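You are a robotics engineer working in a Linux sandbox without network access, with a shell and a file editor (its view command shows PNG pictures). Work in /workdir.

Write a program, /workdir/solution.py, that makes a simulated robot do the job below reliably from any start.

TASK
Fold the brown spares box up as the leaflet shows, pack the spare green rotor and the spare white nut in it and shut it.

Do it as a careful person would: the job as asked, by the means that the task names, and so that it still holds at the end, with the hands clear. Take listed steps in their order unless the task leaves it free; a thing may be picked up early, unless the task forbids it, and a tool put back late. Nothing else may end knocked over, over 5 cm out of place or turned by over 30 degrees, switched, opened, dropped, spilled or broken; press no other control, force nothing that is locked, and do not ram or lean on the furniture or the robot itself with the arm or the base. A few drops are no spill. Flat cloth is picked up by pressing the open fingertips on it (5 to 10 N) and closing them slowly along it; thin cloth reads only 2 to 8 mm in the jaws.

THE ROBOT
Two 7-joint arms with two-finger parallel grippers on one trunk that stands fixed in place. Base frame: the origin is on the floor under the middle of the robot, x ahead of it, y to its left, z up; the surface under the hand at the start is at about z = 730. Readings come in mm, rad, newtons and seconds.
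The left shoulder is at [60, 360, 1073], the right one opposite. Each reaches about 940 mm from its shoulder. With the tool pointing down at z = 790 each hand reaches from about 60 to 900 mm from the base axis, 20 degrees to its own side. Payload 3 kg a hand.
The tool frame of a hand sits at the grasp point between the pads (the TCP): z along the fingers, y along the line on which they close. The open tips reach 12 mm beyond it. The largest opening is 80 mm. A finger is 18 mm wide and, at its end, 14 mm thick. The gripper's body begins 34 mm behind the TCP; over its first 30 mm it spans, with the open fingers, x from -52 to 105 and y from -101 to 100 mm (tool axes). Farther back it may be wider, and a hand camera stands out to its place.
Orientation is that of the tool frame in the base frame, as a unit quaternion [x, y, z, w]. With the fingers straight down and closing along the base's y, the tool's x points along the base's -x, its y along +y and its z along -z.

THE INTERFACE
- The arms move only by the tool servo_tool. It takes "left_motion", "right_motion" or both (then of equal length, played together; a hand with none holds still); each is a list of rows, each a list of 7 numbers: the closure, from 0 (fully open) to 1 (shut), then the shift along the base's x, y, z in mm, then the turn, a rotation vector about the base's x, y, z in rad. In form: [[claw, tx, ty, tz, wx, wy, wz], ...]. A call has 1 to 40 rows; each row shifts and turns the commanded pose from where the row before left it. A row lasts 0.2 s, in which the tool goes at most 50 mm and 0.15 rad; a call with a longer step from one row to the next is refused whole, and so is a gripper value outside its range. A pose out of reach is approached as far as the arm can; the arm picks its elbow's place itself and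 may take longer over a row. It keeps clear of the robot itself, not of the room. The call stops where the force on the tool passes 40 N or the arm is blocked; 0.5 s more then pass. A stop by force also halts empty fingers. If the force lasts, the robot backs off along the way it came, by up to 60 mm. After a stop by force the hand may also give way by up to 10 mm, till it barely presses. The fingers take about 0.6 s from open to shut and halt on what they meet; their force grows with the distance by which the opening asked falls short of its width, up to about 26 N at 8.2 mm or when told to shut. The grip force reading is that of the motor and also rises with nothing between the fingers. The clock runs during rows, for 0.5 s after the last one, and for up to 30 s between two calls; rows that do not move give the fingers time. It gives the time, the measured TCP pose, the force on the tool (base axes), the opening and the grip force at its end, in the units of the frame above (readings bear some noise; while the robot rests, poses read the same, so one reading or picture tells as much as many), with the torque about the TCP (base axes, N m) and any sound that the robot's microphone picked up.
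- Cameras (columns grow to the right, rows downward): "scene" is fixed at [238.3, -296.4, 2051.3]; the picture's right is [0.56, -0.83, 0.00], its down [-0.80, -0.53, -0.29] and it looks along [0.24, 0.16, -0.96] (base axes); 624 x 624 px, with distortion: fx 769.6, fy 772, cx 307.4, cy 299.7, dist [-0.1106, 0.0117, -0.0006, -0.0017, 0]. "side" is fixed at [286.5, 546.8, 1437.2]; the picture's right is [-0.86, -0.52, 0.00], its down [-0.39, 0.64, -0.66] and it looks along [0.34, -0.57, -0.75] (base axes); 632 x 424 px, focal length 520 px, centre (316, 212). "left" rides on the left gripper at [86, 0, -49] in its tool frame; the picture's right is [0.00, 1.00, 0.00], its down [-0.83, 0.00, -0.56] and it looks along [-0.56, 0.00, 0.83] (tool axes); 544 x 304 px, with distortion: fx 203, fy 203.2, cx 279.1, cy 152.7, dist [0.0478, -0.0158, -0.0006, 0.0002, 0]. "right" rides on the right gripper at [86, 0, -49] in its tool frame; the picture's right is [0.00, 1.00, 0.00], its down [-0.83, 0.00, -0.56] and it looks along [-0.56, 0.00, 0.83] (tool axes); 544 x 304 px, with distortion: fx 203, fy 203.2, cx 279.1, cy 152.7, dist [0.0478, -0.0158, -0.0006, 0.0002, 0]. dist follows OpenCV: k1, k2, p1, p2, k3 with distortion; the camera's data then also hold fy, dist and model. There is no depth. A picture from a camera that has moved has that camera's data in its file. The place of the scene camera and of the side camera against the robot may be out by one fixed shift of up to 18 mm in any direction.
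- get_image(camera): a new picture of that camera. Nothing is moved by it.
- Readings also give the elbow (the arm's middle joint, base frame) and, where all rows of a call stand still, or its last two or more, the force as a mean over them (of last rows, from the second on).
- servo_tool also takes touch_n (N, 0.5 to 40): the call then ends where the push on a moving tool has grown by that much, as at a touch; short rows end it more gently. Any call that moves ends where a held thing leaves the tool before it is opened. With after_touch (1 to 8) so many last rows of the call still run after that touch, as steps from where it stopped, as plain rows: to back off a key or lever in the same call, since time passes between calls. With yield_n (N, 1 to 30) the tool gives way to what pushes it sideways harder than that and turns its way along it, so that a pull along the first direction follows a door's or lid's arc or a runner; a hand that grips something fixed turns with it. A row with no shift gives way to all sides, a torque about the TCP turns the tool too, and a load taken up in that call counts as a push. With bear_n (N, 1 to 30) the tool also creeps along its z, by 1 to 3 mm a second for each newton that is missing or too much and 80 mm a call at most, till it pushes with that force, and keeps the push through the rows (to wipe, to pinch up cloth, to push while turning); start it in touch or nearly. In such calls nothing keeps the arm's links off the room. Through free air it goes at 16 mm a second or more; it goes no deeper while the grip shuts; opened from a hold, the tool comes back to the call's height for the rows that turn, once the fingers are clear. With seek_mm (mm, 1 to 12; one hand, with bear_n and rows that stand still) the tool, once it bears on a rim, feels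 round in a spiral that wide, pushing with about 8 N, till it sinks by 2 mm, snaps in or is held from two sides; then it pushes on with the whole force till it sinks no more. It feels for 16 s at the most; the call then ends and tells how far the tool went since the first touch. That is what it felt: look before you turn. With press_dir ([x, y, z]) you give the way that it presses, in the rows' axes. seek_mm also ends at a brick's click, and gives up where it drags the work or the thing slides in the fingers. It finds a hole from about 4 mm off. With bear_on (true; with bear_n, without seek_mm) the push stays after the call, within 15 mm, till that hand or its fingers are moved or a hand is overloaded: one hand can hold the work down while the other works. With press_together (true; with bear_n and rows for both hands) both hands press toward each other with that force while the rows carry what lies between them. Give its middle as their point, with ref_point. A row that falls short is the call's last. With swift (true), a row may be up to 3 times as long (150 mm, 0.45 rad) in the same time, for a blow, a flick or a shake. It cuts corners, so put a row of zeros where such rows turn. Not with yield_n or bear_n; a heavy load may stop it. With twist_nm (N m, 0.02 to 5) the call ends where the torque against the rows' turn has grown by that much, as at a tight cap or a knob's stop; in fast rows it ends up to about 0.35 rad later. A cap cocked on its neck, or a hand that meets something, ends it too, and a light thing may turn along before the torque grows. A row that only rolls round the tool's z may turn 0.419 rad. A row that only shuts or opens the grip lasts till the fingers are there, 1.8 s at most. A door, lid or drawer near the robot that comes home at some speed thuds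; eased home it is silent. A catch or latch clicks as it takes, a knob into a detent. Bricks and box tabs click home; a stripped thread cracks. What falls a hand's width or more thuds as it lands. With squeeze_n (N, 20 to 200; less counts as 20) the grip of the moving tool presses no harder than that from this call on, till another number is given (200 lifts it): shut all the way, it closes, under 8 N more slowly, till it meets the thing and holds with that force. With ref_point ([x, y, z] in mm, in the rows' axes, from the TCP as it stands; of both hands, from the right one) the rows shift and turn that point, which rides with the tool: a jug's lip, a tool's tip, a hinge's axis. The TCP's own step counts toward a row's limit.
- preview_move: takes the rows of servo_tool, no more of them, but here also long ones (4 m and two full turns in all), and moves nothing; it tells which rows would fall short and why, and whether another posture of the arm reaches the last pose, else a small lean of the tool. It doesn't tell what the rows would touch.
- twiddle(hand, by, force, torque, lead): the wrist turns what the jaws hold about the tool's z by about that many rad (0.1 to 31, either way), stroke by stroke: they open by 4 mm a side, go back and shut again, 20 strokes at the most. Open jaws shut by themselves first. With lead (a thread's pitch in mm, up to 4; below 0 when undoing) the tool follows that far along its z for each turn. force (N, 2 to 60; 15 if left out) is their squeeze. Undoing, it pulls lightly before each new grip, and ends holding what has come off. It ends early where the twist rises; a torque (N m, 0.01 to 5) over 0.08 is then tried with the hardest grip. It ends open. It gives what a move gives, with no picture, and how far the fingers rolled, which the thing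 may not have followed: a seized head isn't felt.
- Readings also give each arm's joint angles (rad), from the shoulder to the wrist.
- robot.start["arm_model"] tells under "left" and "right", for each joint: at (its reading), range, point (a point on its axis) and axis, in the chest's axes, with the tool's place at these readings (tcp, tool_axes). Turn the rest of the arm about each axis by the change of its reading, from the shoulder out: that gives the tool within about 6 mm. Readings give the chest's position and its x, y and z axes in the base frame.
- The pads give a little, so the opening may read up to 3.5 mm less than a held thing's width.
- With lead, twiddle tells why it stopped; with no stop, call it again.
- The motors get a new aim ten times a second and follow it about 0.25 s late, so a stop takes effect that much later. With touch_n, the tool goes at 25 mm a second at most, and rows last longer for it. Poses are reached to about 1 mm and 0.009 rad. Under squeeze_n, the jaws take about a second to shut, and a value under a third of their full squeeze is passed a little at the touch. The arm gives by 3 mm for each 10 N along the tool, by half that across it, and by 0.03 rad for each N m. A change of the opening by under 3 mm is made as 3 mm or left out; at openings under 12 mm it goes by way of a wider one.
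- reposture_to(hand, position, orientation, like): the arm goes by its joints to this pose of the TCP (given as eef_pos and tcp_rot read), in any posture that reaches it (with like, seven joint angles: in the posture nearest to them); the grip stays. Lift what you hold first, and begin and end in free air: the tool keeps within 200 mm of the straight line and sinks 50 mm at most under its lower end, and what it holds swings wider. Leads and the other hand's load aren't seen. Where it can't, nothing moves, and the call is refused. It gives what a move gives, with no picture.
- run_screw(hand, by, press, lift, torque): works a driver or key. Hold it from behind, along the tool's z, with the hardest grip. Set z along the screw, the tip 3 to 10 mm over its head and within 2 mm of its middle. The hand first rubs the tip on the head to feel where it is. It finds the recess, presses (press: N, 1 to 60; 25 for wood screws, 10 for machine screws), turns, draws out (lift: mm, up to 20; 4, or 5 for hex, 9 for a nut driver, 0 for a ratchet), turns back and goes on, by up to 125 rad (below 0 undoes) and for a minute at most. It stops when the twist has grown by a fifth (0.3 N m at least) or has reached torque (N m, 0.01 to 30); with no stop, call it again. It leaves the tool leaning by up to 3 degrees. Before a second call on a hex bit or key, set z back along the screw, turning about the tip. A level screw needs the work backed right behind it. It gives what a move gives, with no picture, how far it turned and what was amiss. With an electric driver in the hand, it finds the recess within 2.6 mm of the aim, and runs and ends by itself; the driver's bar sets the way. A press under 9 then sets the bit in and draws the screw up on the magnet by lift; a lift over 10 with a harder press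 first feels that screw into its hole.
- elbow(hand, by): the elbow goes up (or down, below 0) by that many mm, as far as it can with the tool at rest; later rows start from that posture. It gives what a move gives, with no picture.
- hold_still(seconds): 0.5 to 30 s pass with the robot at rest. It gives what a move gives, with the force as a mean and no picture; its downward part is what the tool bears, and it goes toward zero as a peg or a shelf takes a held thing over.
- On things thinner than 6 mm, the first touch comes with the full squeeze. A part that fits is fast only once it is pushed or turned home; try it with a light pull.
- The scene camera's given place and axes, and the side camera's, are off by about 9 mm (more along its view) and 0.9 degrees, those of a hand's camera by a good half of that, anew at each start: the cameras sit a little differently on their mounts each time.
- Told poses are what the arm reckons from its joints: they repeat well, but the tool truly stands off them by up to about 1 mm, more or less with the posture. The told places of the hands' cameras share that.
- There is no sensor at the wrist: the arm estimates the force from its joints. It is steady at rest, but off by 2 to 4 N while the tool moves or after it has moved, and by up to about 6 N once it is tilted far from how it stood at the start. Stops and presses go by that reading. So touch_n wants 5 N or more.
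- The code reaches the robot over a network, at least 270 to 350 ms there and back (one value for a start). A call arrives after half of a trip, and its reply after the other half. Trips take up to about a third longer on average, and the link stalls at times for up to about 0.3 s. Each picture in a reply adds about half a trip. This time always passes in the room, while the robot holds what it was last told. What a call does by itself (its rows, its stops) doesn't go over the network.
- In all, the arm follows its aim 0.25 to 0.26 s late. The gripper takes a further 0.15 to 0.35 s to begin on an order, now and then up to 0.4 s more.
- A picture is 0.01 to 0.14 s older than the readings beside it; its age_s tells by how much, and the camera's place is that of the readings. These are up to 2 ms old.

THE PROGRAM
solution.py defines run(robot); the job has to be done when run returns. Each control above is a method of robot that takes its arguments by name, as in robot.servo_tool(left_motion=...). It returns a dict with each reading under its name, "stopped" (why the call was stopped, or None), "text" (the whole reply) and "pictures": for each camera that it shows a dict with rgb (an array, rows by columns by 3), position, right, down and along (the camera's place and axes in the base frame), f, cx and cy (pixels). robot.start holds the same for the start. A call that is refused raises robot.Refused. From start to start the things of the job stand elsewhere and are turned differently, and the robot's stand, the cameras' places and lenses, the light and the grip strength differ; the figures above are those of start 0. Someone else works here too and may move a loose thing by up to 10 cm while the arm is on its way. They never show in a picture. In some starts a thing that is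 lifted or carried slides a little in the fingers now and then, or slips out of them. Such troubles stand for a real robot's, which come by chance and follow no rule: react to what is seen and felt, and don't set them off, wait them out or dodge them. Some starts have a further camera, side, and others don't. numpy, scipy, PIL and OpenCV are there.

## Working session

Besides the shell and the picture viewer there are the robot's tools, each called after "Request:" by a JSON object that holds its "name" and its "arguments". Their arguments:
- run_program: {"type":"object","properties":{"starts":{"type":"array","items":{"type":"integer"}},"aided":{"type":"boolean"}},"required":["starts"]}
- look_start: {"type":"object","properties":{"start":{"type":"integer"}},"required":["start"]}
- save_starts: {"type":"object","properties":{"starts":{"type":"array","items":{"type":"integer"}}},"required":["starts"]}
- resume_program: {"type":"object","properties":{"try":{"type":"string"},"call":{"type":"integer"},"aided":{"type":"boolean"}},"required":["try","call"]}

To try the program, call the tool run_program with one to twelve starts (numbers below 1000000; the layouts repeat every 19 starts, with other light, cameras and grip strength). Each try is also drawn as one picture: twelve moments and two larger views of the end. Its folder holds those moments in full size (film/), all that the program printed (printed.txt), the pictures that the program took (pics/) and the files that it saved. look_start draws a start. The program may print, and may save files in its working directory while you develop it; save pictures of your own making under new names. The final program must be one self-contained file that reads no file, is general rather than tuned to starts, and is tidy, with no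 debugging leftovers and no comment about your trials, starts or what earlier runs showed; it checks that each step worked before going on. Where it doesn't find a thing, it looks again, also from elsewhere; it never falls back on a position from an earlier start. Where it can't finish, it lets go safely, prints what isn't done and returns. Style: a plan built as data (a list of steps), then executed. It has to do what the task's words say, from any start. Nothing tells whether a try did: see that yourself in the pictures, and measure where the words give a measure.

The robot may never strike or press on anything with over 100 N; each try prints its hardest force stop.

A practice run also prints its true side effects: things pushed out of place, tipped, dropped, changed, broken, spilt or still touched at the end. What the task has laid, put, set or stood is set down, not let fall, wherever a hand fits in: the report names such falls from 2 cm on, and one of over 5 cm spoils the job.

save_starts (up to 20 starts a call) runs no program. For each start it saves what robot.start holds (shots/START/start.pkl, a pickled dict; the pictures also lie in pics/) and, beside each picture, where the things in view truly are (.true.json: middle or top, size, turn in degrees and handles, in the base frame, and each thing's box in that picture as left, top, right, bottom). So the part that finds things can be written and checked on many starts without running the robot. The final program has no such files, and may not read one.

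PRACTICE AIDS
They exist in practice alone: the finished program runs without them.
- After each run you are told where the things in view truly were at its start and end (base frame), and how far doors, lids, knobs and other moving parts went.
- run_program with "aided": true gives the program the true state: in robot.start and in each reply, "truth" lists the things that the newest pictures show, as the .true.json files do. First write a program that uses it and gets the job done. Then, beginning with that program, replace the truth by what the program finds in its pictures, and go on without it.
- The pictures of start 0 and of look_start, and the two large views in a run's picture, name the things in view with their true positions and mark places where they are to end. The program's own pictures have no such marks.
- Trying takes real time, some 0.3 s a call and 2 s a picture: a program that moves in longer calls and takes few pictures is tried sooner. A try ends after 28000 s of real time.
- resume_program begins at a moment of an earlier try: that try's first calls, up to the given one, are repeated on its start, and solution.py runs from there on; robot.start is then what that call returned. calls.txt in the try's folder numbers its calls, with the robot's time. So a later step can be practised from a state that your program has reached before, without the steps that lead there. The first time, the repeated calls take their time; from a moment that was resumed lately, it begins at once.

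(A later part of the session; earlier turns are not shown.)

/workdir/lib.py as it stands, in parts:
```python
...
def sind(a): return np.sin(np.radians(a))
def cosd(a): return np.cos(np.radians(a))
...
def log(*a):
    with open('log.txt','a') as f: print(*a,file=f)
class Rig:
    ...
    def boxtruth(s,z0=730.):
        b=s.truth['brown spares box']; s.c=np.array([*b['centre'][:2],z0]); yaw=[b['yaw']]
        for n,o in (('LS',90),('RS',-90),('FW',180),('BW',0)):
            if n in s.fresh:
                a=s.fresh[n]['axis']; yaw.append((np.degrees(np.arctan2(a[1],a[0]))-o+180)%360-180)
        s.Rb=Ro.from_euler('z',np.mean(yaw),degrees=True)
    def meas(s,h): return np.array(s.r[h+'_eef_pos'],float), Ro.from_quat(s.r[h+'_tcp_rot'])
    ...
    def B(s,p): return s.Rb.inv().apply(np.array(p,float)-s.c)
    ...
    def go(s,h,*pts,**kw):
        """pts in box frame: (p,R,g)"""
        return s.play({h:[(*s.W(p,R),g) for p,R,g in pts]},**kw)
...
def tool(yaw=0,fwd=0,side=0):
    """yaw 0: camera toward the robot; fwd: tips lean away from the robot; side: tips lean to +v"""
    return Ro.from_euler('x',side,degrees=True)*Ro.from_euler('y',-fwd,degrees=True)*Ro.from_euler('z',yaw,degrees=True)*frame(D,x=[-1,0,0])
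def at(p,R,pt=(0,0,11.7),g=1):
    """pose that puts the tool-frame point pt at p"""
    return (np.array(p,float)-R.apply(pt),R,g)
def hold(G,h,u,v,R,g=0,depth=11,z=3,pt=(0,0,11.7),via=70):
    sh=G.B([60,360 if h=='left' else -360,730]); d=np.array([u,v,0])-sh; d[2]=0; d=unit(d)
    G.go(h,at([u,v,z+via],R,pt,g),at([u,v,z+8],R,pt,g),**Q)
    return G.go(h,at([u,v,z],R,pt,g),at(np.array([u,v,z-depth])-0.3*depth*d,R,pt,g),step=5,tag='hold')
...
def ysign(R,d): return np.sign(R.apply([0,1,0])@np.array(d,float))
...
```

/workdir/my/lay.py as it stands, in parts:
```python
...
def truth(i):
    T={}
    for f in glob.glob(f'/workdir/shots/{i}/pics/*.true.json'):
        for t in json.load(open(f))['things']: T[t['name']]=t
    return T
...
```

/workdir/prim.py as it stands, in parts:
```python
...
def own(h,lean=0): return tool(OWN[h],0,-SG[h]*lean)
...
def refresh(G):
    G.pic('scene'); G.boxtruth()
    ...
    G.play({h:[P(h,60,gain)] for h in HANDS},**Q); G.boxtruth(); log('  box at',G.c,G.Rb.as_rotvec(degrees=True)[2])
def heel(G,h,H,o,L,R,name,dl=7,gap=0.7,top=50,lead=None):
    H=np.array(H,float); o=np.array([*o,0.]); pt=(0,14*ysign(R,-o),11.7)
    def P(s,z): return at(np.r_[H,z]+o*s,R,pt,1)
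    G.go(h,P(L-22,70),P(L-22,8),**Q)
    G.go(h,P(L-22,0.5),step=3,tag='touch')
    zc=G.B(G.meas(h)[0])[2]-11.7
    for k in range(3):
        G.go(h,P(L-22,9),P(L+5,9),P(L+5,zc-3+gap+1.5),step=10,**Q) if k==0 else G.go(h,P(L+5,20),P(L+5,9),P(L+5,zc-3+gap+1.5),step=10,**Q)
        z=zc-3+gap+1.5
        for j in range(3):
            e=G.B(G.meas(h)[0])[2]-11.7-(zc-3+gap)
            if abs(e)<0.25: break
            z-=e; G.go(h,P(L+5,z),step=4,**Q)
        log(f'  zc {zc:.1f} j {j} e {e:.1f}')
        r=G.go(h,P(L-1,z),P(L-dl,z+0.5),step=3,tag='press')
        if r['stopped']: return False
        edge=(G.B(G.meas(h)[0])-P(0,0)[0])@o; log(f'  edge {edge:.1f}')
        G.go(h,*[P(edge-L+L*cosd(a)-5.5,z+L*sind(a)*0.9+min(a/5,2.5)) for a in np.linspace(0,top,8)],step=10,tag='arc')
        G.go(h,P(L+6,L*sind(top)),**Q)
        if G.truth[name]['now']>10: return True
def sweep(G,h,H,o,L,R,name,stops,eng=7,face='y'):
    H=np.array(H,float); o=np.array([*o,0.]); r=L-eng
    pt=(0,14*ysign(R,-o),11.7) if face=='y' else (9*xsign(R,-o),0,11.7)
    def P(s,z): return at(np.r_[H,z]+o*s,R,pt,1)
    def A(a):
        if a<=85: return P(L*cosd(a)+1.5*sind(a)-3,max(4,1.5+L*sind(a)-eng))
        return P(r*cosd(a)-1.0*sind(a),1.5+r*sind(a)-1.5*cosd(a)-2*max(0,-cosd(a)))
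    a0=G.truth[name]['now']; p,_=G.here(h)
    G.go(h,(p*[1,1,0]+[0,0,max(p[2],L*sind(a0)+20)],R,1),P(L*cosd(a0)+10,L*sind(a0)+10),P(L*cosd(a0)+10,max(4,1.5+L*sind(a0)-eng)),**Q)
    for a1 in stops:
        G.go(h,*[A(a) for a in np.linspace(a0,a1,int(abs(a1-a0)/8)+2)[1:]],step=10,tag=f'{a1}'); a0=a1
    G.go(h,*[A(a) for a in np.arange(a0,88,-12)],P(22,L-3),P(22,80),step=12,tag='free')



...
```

```bash
cd /workdir; python3 - <<'E'
s=open('prim.py').read()
s=s.replace("top=50,lead=None):","top=50,path=None,need=10):")
s=s.replace('''        G.go(h,*[P(edge-L+L*cosd(a)-5.5,z+L*sind(a)*0.9+min(a/5,2.5)) for a in np.linspace(0,top,8)],step=10,tag='arc')
        G.go(h,P(L+6,L*sind(top)),**Q)
        if G.truth[name]['now']>10: return True''','''        way=path or [(L*cosd(a)-L-5.5,L*sind(a)*0.9+min(a/5,2.5)) for a in np.linspace(0,top,8)]
        G.go(h,*[P(edge+a,z+b) for a,b in way],step=10,tag='arc')
        G.go(h,P(L+6,way[-1][1]),tag='off')
        if G.truth[name]['now']>need: return True''')
open('prim.py','w').write(s)
E
cat > solution.py <<'E'
import sys; sys.path.insert(0,'/workdir')
from prim import *
def run(robot):
    G=Rig(robot); refresh(G)
    G.go('right',at([0,-200,100],tool()),**Q)
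    G.go('left',at([0,116,100],tool()),**Q)
    hold(G,'left',0,116,tool(),depth=12); G.boxtruth()
    if not heel(G,'right',(0,-89),(0,-1),102,tool(),'FW',path=[(-5.5,0),(-6,6),(-6.5,13),(-8,26),(-16,48),(-30,66),(-50,80)],need=5): return
    R=own('right'); h='right'
    def P(v,z,c=-9): return at([0,v,z],R,(c,0,11.7))
    G.go(h,P(-200,70),P(-200,24),**Q)
    G.go(h,P(-183,24),P(-176,42),P(-162,60),step=10,tag='a')
    G.go(h,P(-141,76),P(-121,84),P(-101,87),step=10,tag='b')
    G.go(h,P(-82,86),P(-65,82),P(-50,75),step=10,tag='c')
    G.go(h,P(-44,65),P(-41,52),step=6,tag='d')
    G.go(h,P(-46,40,9),step=6,tag='e')
    G.go(h,P(-48,32,9),P(-54,22,9),step=6,tag='f')
    G.go(h,P(-63,16,9),step=6,tag='g')
    G.go(h,P(-72,13,9),step=6,tag='h')
    G.go(h,P(-80,11,9),step=6,tag='i')
    G.go(h,P(-87,10,9),step=6,tag='j')
    G.go(h,P(-50,14,9),P(-50,100,9),step=15,tag='free')
E
```

```text
(no output)
```

Request:
{"name": "resume_program", "arguments": {"try": "032_start0", "call": 79, "aided": true}}

```text
start 0: the program crashed; ended at 226 s after 17 calls; force stops 0; side effects: spares box is still touched; spares box inner is still touched; spares box lid is still touched; picture: runs/033_start0/film.png
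truly, at the start (base frame, mm): brown spares box middle [541.0, -29.0, 731.0], turned -7.0 degrees; spare green rotor middle [562.0, -396.0, 746.0], turned -139.0 degrees; brown spares box inside top [541.0, -27.0, 733.0], turned -7.0 degrees; spare white nut middle [550.0, -301.0, 743.0], turned -169.0 degrees; brown spares box right side middle [661.0, -43.0, 731.0], turned to 0.0 degrees (shut 90.0, open 0.0); brown spares box right back ear middle [674.0, 69.0, 731.0], turned to 0.0 degrees (shut 90.0, open 0.0); brown spares box back wall middle [554.0, 83.0, 731.0], turned to -0.0 degrees (shut 90.0, open 0.0); brown spares box right front ear middle [647.0, -157.0, 731.0], turned to -0.0 degrees (shut 90.0, open 0.0); brown spares box front wall middle [528.0, -142.0, 731.0], turned to -0.0 degrees (shut 90.0, open 0.0); brown spares box wall top middle [525.0, -169.0, 731.0], turned to -0.0 degrees (shut 90.0, open 0.0); brown spares box left side middle [421.0, -15.0, 731.0], turned to 0.0 degrees (shut 90.0, open 0.0); brown spares box right lid wing middle [677.0, 181.0, 731.0], turned to 0.0 degrees (shut 90.0, open 0.0); spares box leaflet middle [903.0, -4.0, 863.0], turned -87.0 degrees; brown spares box lid middle [567.0, 191.0, 731.0], turned to 0.0 degrees (shut 90.0, open 0.0); brown spares box inner wall middle [521.0, -196.0, 731.0], turned to 0.0 degrees (shut 90.0, open 0.0); brown spares box left back ear middle [435.0, 97.0, 731.0], turned to 0.0 degrees (shut 90.0, open 0.0)
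truly, at the end (base frame, mm): brown spares box middle [476.0, 20.0, 731.0], turned -2.0 degrees; spare green rotor middle [562.0, -396.0, 746.0], turned -139.0 degrees; brown spares box inside top [476.0, 22.0, 733.0], turned -2.0 degrees; spare white nut middle [550.0, -301.0, 743.0], turned -169.0 degrees; brown spares box back wall middle [479.0, 134.0, 731.0], turned to -0.0 degrees (shut 90.0, open 0.0); brown spares box inner wall middle [474.0, -27.0, 786.0], turned to 13.1 degrees (shut 90.0, open 0.0); brown spares box wall top middle [474.0, -53.0, 779.0], turned to 50.0 degrees (shut 90.0, open 0.0); brown spares box front wall middle [473.0, -62.0, 755.0], turned to 104.8 degrees (shut 90.0, open 0.0); brown spares box right back ear middle [558.0, 101.0, 764.0], turned to 96.0 degrees (shut 90.0, open 0.0); brown spares box left back ear middle [398.0, 106.0, 764.0], turned to 95.5 degrees (shut 90.0, open 0.0); brown spares box right front ear middle [564.0, -44.0, 760.0], turned to 145.6 degrees (shut 90.0, open 0.0); brown spares box left front ear middle [384.0, -39.0, 760.0], turned to 145.7 degrees (shut 90.0, open 0.0); brown spares box lid middle [482.0, 242.0, 731.0], turned to 0.0 degrees (shut 90.0, open 0.0); brown spares box right side middle [581.0, 17.0, 754.0], turned to 68.9 degrees (shut 90.0, open 0.0); brown spares box left side middle [370.0, 23.0, 754.0], turned to 68.9 degrees (shut 90.0, open 0.0); brown spares box right lid wing middle [593.0, 242.0, 732.0], turned to 0.1 degrees (shut 90.0, open 0.0)
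truly, parts that move: brown spares box right side turns from 90 (shut) to 0 (open) degrees: 0 at the start, 0 to 89.9 on the way, 68.9 at the end; brown spares box right back ear turns from 90 (shut) to 0 (open) degrees: 0 at the start, -2.4 to 172 on the way, 96 at the end; brown spares box back wall turns from 90 (shut) to 0 (open) degrees: -0 at the start, -0.3 to 0.1 on the way, -0 at the end; brown spares box right front ear turns from 90 (shut) to 0 (open) degrees: -0 at the start, -2.5 to 172 on the way, 145.6 at the end; brown spares box front wall turns from 90 (shut) to 0 (open) degrees: -0 at the start, -0 to 104.8 on the way, 104.8 at the end; brown spares box wall top turns from 90 (shut) to 0 (open) degrees: -0 at the start, -0 to 50 on the way, 50 at the end; brown spares box left side turns from 90 (shut) to 0 (open) degrees: 0 at the start, 0 to 90 on the way, 68.9 at the end; brown spares box right lid wing turns from 90 (shut) to 0 (open) degrees: 0 at the start, 0 to 0.1 on the way, 0.1 at the end
Traceback (most recent call last):
  File "solution.py", line 16, in run
    G.go(h,P(-46,40,9),step=6,tag='e')
    ~~~~^^^^^^^^^^^^^^^^^^^^^^^^^^^^^^
  File "/workdir/lib.py", line 114, in go
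    return s.play({h:[(*s.W(p,R),g) for p,R,g in pts]},**kw)
           ~~~~~~^^^^^^^^^^^^^^^^^^^^^^^^^^^^^^^^^^^^^^^^^^^
  File "/workdir/lib.py", line 96, in play
    if gap<2: raise Stop(f'hands meet {gap:.0f} at {s.B(S[0][0])} {s.B(S[1][0])}')
              ^^^^^^^^^^^^^^^^^^^^^^^^^^^^^^^^^^^^^^^^^^^^^^^^^^^^^^^^^^^^^^^^^^^^
lib.Stop: hands meet -0 at [ -3.2 117.6   2.7] [  0.  -37.   51.7]
```

```bash
cd /workdir; my/L
```

```text
/workdir/runs/033_start0
[201] hold  L 0,115,14 e 3,-2,12 F -1,0,29 | LS=74 RS=72 RF=90 LB=96 RB=96 box=0,0,1 y-2 
[204] touch  R 1,-183,15 e 1,0,3 F -1,0,3 | LF=93 box=0,0,1 y-2 
  zc 3.2 j 1 e -0.1
[208] press  R 0,-202,13 e 0,-4,0 F -2,-12,-2 |  box=0,0,1 y-2 
  edge 99.3
[212] arc  R 0,-154,94 e 0,-1,2 F -1,-5,0 | FW=40 WT=21 IW=14 box=0,0,1 y-2 
[213] off  R 0,-211,92 e 0,0,0 F 0,1,-3 | FW=13 WT=4 IW=-1 box=0,0,1 y-2 
[219] a  R 0,-172,73 e 0,-1,1 F -1,-6,0 | FW=30 WT=15 IW=8 box=0,0,1 y-2 
[222] b  R 0,-111,100 e 0,-1,1 F -1,-2,-3 | FW=73 WT=14 IW=7 box=0,0,1 y-2 
[224] c  R 0,-60,88 e 0,-1,2 F -1,-2,1 | LS=70 RS=70 LF=145 RF=147 FW=104 WT=22 IW=12 box=0,0,1 y-2 
[226] d  R 0,-48,71 e 0,2,7 F -4,-1,11 | RS=69 RF=146 FW=105 WT=50 IW=13 box=0,0,1 y-2 
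```

```bash
cd /workdir; cat > solution.py <<'E'
import sys; sys.path.insert(0,'/workdir')
from prim import *
def run(robot):
    G=Rig(robot); refresh(G)
    R=tool(180); h='right'; U=52
    G.go(h,at([0,-200,100],own(h)),at([U,-200,100],R),**Q)
    G.go('left',at([-17,116,100],tool()),**Q)
    hold(G,'left',-17,116,tool(),depth=12); G.boxtruth()
    if not heel(G,h,(U,-89),(0,-1),105,R,'FW',path=[(-5.5,0),(-6,6),(-6.5,13),(-8,26),(-16,48),(-30,66),(-50,80)],need=5): return
    ys=ysign(R,[0,1,0])
    def P(v,z,w=0): return at([U,v,z],R,(0,ys*(w/2+14),11.7),1-w/80)
    def N(v,z,w): return at([U,v,z],R,(0,ys*w/2,11.7),1-w/80)
    G.go(h,P(-200,22),**Q)
    G.go(h,P(-186,22),P(-178,40),P(-164,58),step=10,tag='a')
    G.go(h,P(-143,74),P(-122,82),P(-101,85),step=10,tag='b')
    G.go(h,P(-85,82),P(-72,76),step=10,tag='c')
    G.go(h,P(-62,66),step=6,tag='d')
    G.go(h,P(-56,54),P(-55,48),step=6,tag='e')
    G.go(h,P(-42,47),step=6,tag='slide')
    G.go(h,*[P(-42+w/4,47,w) for w in range(0,49,6)],tag='open')
    G.go(h,N(-46,40,48),step=4,tag='f')
    G.go(h,N(-48,32,42),step=4,tag='g')
    G.go(h,N(-52,27,38),N(-56,23,34),step=3,tag='h')
    G.go(h,N(-62,19,28),N(-68,16,22),step=3,tag='i')
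    G.go(h,N(-74,14,16),step=3,tag='j')
    G.go(h,*[at([U,-85.5,13],R)]*5,squeeze_n=200,tag='pinch')
    G.go(h,*[at([U,-85.5,13],R,g=0.3)]*5,at([U,-85.5,90],R,g=0.3),tag='free')
E
```

```text
(no output)
```

Request:
{"name": "resume_program", "arguments": {"try": "032_start0", "call": 79, "aided": true}}

```text
start 0: the program ran to its end; ended at 246 s after 27 calls; force stops 0; side effects: spares box is still touched; spares box lid is still touched; picture: runs/034_start0/film.png
truly, at the start (base frame, mm): brown spares box middle [541.0, -29.0, 731.0], turned -7.0 degrees; spare green rotor middle [562.0, -396.0, 746.0], turned -139.0 degrees; brown spares box inside top [541.0, -27.0, 733.0], turned -7.0 degrees; spare white nut middle [550.0, -301.0, 743.0], turned -169.0 degrees; brown spares box right side middle [661.0, -43.0, 731.0], turned to 0.0 degrees (shut 90.0, open 0.0); brown spares box right back ear middle [674.0, 69.0, 731.0], turned to 0.0 degrees (shut 90.0, open 0.0); brown spares box back wall middle [554.0, 83.0, 731.0], turned to -0.0 degrees (shut 90.0, open 0.0); brown spares box right front ear middle [647.0, -157.0, 731.0], turned to -0.0 degrees (shut 90.0, open 0.0); brown spares box front wall middle [528.0, -142.0, 731.0], turned to -0.0 degrees (shut 90.0, open 0.0); brown spares box wall top middle [525.0, -169.0, 731.0], turned to -0.0 degrees (shut 90.0, open 0.0); brown spares box left side middle [421.0, -15.0, 731.0], turned to 0.0 degrees (shut 90.0, open 0.0); brown spares box right lid wing middle [677.0, 181.0, 731.0], turned to 0.0 degrees (shut 90.0, open 0.0); spares box leaflet middle [903.0, -4.0, 863.0], turned -87.0 degrees; brown spares box lid middle [567.0, 191.0, 731.0], turned to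 0.0 degrees (shut 90.0, open 0.0); brown spares box inner wall middle [521.0, -196.0, 731.0], turned to 0.0 degrees (shut 90.0, open 0.0); brown spares box left back ear middle [435.0, 97.0, 731.0], turned to 0.0 degrees (shut 90.0, open 0.0)
truly, at the end (base frame, mm): brown spares box middle [476.0, 21.0, 731.0], turned -1.0 degrees; spare green rotor middle [562.0, -396.0, 746.0], turned -139.0 degrees; brown spares box inside top [476.0, 22.0, 733.0], turned -1.0 degrees; spare white nut middle [550.0, -301.0, 743.0], turned -169.0 degrees; brown spares box back wall middle [479.0, 134.0, 731.0], turned to -0.0 degrees (shut 90.0, open 0.0); brown spares box left back ear middle [401.0, 106.0, 762.0], turned to 95.5 degrees (shut 90.0, open 0.0); brown spares box right front ear middle [555.0, -76.0, 765.0], turned to 71.9 degrees (shut 90.0, open 0.0); brown spares box right back ear middle [560.0, 102.0, 764.0], turned to 96.0 degrees (shut 90.0, open 0.0); brown spares box lid middle [481.0, 242.0, 731.0], turned to 0.0 degrees (shut 90.0, open 0.0); brown spares box front wall middle [473.0, -92.0, 734.0], turned to 6.2 degrees (shut 90.0, open 0.0); brown spares box wall top middle [473.0, -119.0, 738.0], turned to 7.1 degrees (shut 90.0, open 0.0); brown spares box right side middle [582.0, 18.0, 754.0], turned to 66.0 degrees (shut 90.0, open 0.0); brown spares box inner wall middle [472.0, -146.0, 743.0], turned to -1.4 degrees (shut 90.0, open 0.0); brown spares box left front ear middle [399.0, -61.0, 763.0], turned to 93.4 degrees (shut 90.0, open 0.0); brown spares box left lid wing middle [371.0, 248.0, 732.0], turned to 0.1 degrees (shut 90.0, open 0.0); brown spares box left side middle [373.0, 23.0, 755.0], turned to 73.5 degrees (shut 90.0,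 open 0.0)
truly, parts that move: brown spares box right side turns from 90 (shut) to 0 (open) degrees: 0 at the start, 0 to 72.6 on the way, 66 at the end; brown spares box right back ear turns from 90 (shut) to 0 (open) degrees: 0 at the start, 0 to 96 on the way, 96 at the end; brown spares box back wall turns from 90 (shut) to 0 (open) degrees: -0 at the start, -0 to -0 on the way, -0 at the end; brown spares box right front ear turns from 90 (shut) to 0 (open) degrees: -0 at the start, -0 to 90 on the way, 71.9 at the end; brown spares box front wall turns from 90 (shut) to 0 (open) degrees: -0 at the start, -0 to 6.2 on the way, 6.2 at the end; brown spares box wall top turns from 90 (shut) to 0 (open) degrees: -0 at the start, -0 to 7.1 on the way, 7.1 at the end; brown spares box left side turns from 90 (shut) to 0 (open) degrees: 0 at the start, 0 to 73.5 on the way, 73.5 at the end; brown spares box right lid wing turns from 90 (shut) to 0 (open) degrees: 0 at the start, 0 to 0.1 on the way, 0.1 at the end
```

```bash
cd /workdir; my/L
```

```text
/workdir/runs/034_start0
[206] hold  L -16,116,14 e 4,-2,12 F 0,-1,28 | LS=74 RS=72 RF=90 LB=96 RB=96 box=0,0,1 y-2 
[208] touch  R 51,-186,15 e -1,0,3 F -3,2,3 | LF=93 box=0,0,1 y-2  R:body-RF-3
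  zc 3.2 j 1 e 0.1
[213] press  R 52,-205,13 e 0,-4,0 F 1,-10,-4 |  box=0,0,1 y-2 
  edge 101.7
[217] arc  R 51,-154,92 e -1,1,0 F -1,-2,-4 | FW=6 WT=7 IW=-1 box=0,1,1 y-1 
[218] off  R 51,-214,92 e -1,0,0 F 0,0,-2 |  box=0,1,1 y-1 
[222] a  R 51,-178,70 e -1,0,1 F 0,0,-3 |  box=0,1,1 y-1 
[224] b  R 51,-114,97 e -1,1,0 F -1,1,-1 |  box=0,1,1 y-1 
[226] c  R 51,-86,88 e -1,0,1 F -1,0,-4 |  box=0,1,1 y-1 
[227] d  R 51,-76,78 e -1,0,0 F 0,0,-3 |  box=0,1,1 y-1 
[229] e  R 51,-69,60 e -1,0,1 F -1,2,-2 |  box=0,1,1 y-1 
[230] slide  R 51,-56,59 e -1,0,1 F 1,0,-3 |  box=0,1,1 y-1 
[233] open  R 51,-68,59 e -1,0,1 F -1,1,-4 w48.3 f0 | RF=64 box=0,1,1 y-1 
[234] f  R 52,-69,53 e 0,1,1 F -2,0,-4 w48.3 f0 | RF=62 box=0,1,1 y-1 
[236] g  R 52,-69,44 e 0,0,0 F -1,0,-1 w42.4 f0 | RF=63 box=0,1,1 y-1  R:fing-RF-2
[238] h  R 51,-72,35 e -1,1,0 F -1,1,-3 w34.4 f0 | RF=60 box=0,1,1 y-1  R:fing-RF-2
[239] i  R 52,-78,28 e 0,1,0 F -1,0,-3 w22.2 f0 | RF=56 box=0,1,1 y-1  R:fing-RF-2
[241] j  R 51,-82,26 e -1,0,0 F 0,0,-3 w16.1 f0 | RS=71 box=0,1,1 y-1  R:fing-RF-2
[243] pinch  R 52,-85,25 e 0,0,0 F -1,2,-3 | RF=61 box=0,1,1 y-1  R:fing-RF-1 R:body-RF2
[246] free  R 51,-85,102 e -1,0,0 F -3,-1,-3 w56.0 f0 | RS=66 RF=72 box=0,1,1 y-1 
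```

```bash
cd /workdir; python3 - <<'E'
s=open('prim.py').read()
a=s.index('def heel'); b=s.index('def sweep')
s=s[:a]+'''def heel(G,h,H,o,L,R,dl=7,gap=0.7,top=30,path=None):
    H=np.array(H,float); o=np.array([*o,0.]); pt=(0,14*ysign(R,-o),11.7)
    def P(s,z): return at(np.r_[H,z]+o*s,R,pt,1)
    G.go(h,P(L-22,70),P(L-22,8),**Q)
    G.go(h,P(L-22,0.5),step=3,**Q)
    zc=G.B(G.meas(h)[0])[2]-11.7
    G.go(h,P(L-22,9),P(L+5,9),P(L+5,zc-3+gap+1.5),step=10,**Q)
    z=zc-3+gap+1.5
    for j in range(3):
        e=G.B(G.meas(h)[0])[2]-11.7-(zc-3+gap)
        if abs(e)<0.25: break
        z-=e; G.go(h,P(L+5,z),step=4,**Q)
    r=G.go(h,P(L-1,z),P(L-dl,z+0.5),step=3,tag=f'press zc{zc:.1f} e{e:.1f}')
    edge=(G.B(G.meas(h)[0])-P(0,0)[0])@o; log(f'  edge {edge:.1f}')
    way=path or [(L*cosd(a)-L-5.5,L*sind(a)+0.5) for a in np.linspace(0,top,6)]
    G.go(h,*[P(edge+a,z+b) for a,b in way],step=10,tag='arc')
    G.go(h,P(L+6,way[-1][1]),P(L+6,8),P(L+6,z+1.3),step=12,tag='off')
    return edge,z
'''+s[b:]
open('prim.py','w').write(s)
s=open('solution.py').read()
a=s.index("    if not heel"); b=s.index("    ys=")
s=s[:a]+"    edge,z=heel(G,h,(U,-89),(0,-1),105,R,path=[(-5.5,0),(-5.5,6),(-5.5,13),(-6.5,26),(-12,42),(-19,54)])\n"+s[b:]
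s=s.replace("""    G.go(h,P(-200,22),**Q)
    G.go(h,P(-186,22),P(-178,40),P(-164,58),step=10,tag='a')""","""    G.go(h,P(-189,2),P(-187,10),P(-185,20),step=6,tag='a0')
    G.go(h,P(-178,40),P(-164,58),step=10,tag='a')""")
open('solution.py','w').write(s)
E
```

```text
(no output)
```

Request:
{"name": "resume_program", "arguments": {"try": "032_start0", "call": 79, "aided": true}}

```text
start 0: the program ran to its end; ended at 253 s after 29 calls; force stops 4, the hardest at 48 N; side effects: spares box is still touched; spares box back is still touched; spares box lid is still touched; picture: runs/035_start0/film.png
truly, at the start (base frame, mm): brown spares box middle [541.0, -29.0, 731.0], turned -7.0 degrees; spare green rotor middle [562.0, -396.0, 746.0], turned -139.0 degrees; brown spares box inside top [541.0, -27.0, 733.0], turned -7.0 degrees; spare white nut middle [550.0, -301.0, 743.0], turned -169.0 degrees; brown spares box right side middle [661.0, -43.0, 731.0], turned to 0.0 degrees (shut 90.0, open 0.0); brown spares box right back ear middle [674.0, 69.0, 731.0], turned to 0.0 degrees (shut 90.0, open 0.0); brown spares box back wall middle [554.0, 83.0, 731.0], turned to -0.0 degrees (shut 90.0, open 0.0); brown spares box right front ear middle [647.0, -157.0, 731.0], turned to -0.0 degrees (shut 90.0, open 0.0); brown spares box front wall middle [528.0, -142.0, 731.0], turned to -0.0 degrees (shut 90.0, open 0.0); brown spares box wall top middle [525.0, -169.0, 731.0], turned to -0.0 degrees (shut 90.0, open 0.0); brown spares box left side middle [421.0, -15.0, 731.0], turned to 0.0 degrees (shut 90.0, open 0.0); brown spares box right lid wing middle [677.0, 181.0, 731.0], turned to 0.0 degrees (shut 90.0, open 0.0);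 spares box leaflet middle [903.0, -4.0, 863.0], turned -87.0 degrees; brown spares box lid middle [567.0, 191.0, 731.0], turned to 0.0 degrees (shut 90.0, open 0.0); brown spares box inner wall middle [521.0, -196.0, 731.0], turned to 0.0 degrees (shut 90.0, open 0.0); brown spares box left back ear middle [435.0, 97.0, 731.0], turned to 0.0 degrees (shut 90.0, open 0.0)
truly, at the end (base frame, mm): brown spares box middle [479.0, 47.0, 731.0], turned -1.0 degrees; spare green rotor middle [562.0, -396.0, 746.0], turned -139.0 degrees; brown spares box inside top [479.0, 49.0, 733.0], turned -1.0 degrees; spare white nut middle [550.0, -301.0, 743.0], turned -169.0 degrees; brown spares box back wall middle [481.0, 160.0, 731.0], turned to -0.0 degrees (shut 90.0, open 0.0); brown spares box left back ear middle [404.0, 132.0, 762.0], turned to 95.1 degrees (shut 90.0, open 0.0); brown spares box right front ear middle [554.0, -48.0, 763.0], turned to 74.8 degrees (shut 90.0, open 0.0); brown spares box inner wall middle [477.0, -90.0, 774.0], turned to 1.4 degrees (shut 90.0, open 0.0); brown spares box right back ear middle [558.0, 129.0, 762.0], turned to 95.5 degrees (shut 90.0, open 0.0); brown spares box wall top middle [477.0, -89.0, 747.0], turned to 71.3 degrees (shut 90.0, open 0.0); brown spares box front wall middle [477.0, -66.0, 738.0], turned to 14.4 degrees (shut 90.0, open 0.0); brown spares box left side middle [376.0, 49.0, 755.0], turned to 74.6 degrees (shut 90.0, open 0.0); brown spares box lid middle [483.0, 268.0, 731.0], turned to 0.0 degrees (shut 90.0, open 0.0); brown spares box left front ear middle [403.0, -35.0, 762.0], turned to 95.5 degrees (shut 90.0, open 0.0); brown spares box right side middle [582.0, 45.0, 755.0], turned to 73.3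 degrees (shut 90.0, open 0.0); brown spares box left lid wing middle [372.0, 273.0, 732.0], turned to 0.1 degrees (shut 90.0, open 0.0)
truly, parts that move: brown spares box right side turns from 90 (shut) to 0 (open) degrees: 0 at the start, 0 to 92.1 on the way, 73.3 at the end; brown spares box right back ear turns from 90 (shut) to 0 (open) degrees: 0 at the start, 0 to 96 on the way, 95.5 at the end; brown spares box back wall turns from 90 (shut) to 0 (open) degrees: -0 at the start, -0.6 to -0 on the way, -0 at the end; brown spares box right front ear turns from 90 (shut) to 0 (open) degrees: -0 at the start, -0 to 130.5 on the way, 74.8 at the end; brown spares box front wall turns from 90 (shut) to 0 (open) degrees: -0 at the start, -0 to 79.8 on the way, 14.4 at the end; brown spares box wall top turns from 90 (shut) to 0 (open) degrees: -0 at the start, -1.1 to 123.8 on the way, 71.3 at the end; brown spares box left side turns from 90 (shut) to 0 (open) degrees: 0 at the start, 0 to 91.2 on the way, 74.6 at the end; brown spares box right lid wing turns from 90 (shut) to 0 (open) degrees: 0 at the start, 0 to 0.1 on the way, 0.1 at the end
```

```bash
cd /workdir; my/L
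```

```text
/workdir/runs/035_start0
[206] hold  L -16,116,15 e 4,-1,12 F 0,1,28 | LS=74 RS=72 RF=90 LB=96 RB=96 box=0,0,1 y-2 
[215] press zc3.3 e0.3  R 52,-205,12 e 0,-4,0 F -2,-9,-1 |  box=0,0,1 y-1 
  edge 101.8
[218] arc  R 52,-188,66 e 0,-2,1 F 1,-5,-1 | FW=20 WT=12 IW=11 box=0,0,1 y-1 
[220] off  R 51,-214,13 e -1,0,0 F 0,0,-3 | FW=3 WT=-1 IW=-1 box=0,0,1 y-1 
[223] a0  R 51,-201,32 e -1,-2,0 F -1,-7,-2 | FW=9 WT=3 IW=2 box=0,0,1 y-1 
[225] a  R 52,-180,71 e 0,-2,1 F -2,-5,-1 | LF=93 FW=21 WT=19 IW=14 box=0,1,1 y-1 
[227] b  R 51,-115,98 e -1,0,1 F -2,-3,-2 | FW=46 WT=54 box=0,1,1 y-1 
[229] c  R 51,-86,89 e -1,0,1 F -1,-2,0 | FW=58 WT=72 IW=13 box=0,1,1 y-1 
[230] d  R 51,-75,80 e -1,1,3 F -1,-1,2 | LF=96 RF=97 FW=64 WT=80 box=0,1,1 y-1 
[232] e  R 51,-67,65 e -1,2,5 F -3,3,9 | LS=86 RS=86 LF=116 RF=118 FW=69 WT=93 box=0,1,1 y-1 
[234] slide  R 51,-57,62 e -1,-1,3 F -3,-3,3 | LS=91 RS=91 LF=128 RF=130 FW=80 WT=95 IW=8 box=0,1,1 y-1 
[236] open  R 51,-67,62 e -1,1,3 F -1,0,5 w48.3 f1 | LS=87 RS=86 LF=90 RF=94 FW=53 WT=101 box=0,1,1 y-1 
[238] f  R 51,-70,59 e -1,0,7 F -5,-2,14 w48.6 f1 | LS=90 RS=89 FW=49 WT=107 IW=6 box=0,1,1 y-1 
[239] g  R 52,-71,60 e 0,-2,17 F -2,-2,5 w42.2 f1 stopped in row 3 (right hand): the force on the tool passed its limit at 43 N (the readings are from after the | LS=83 RS=82 LF=94 RF=96 FW=47 WT=105 IW=4 box=1,4,1 y-1 
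[242] h  R 53,-70,60 e 1,3,25 F -1,-1,3 w38.4 f1 stopped in row 7 (right hand): the force on the tool passed its limit at 45 N (the readings are from after the | LS=80 RS=79 LF=98 RF=99 FW=44 WT=106 box=1,8,1 y-1 
[244] i  R 54,-74,58 e 2,5,30 F -1,-5,4 w29.1 f2 stopped in row 8 (right hand): the force on the tool passed its limit at 48 N (the readings are from after the | RF=100 FW=40 WT=110 box=1,10,1 y0 
[247] j  R 55,-81,41 e 3,1,15 F -4,-4,7 w19.8 f10 stopped in row 12 (right hand): the force on the tool passed its limit at 44 N (the readings are from after th | LS=75 RS=92 LF=96 RF=67 FW=1 WT=123 IW=3 box=2,27,2 y-1  
[249] pinch  R 55,-82,37 e 3,3,13 F -2,-1,32 w21.1 f26 | FW=0 WT=124 box=2,27,2 y-1  L:cam-LB-10 R:fing-RF-0
[253] free  R 52,-86,99 e 0,-1,-2 F 0,0,-3 w56.0 f0 | RS=73 RF=75 FW=14 WT=71 IW=1 box=2,27,1 y-1  L:cam-LB-10
```

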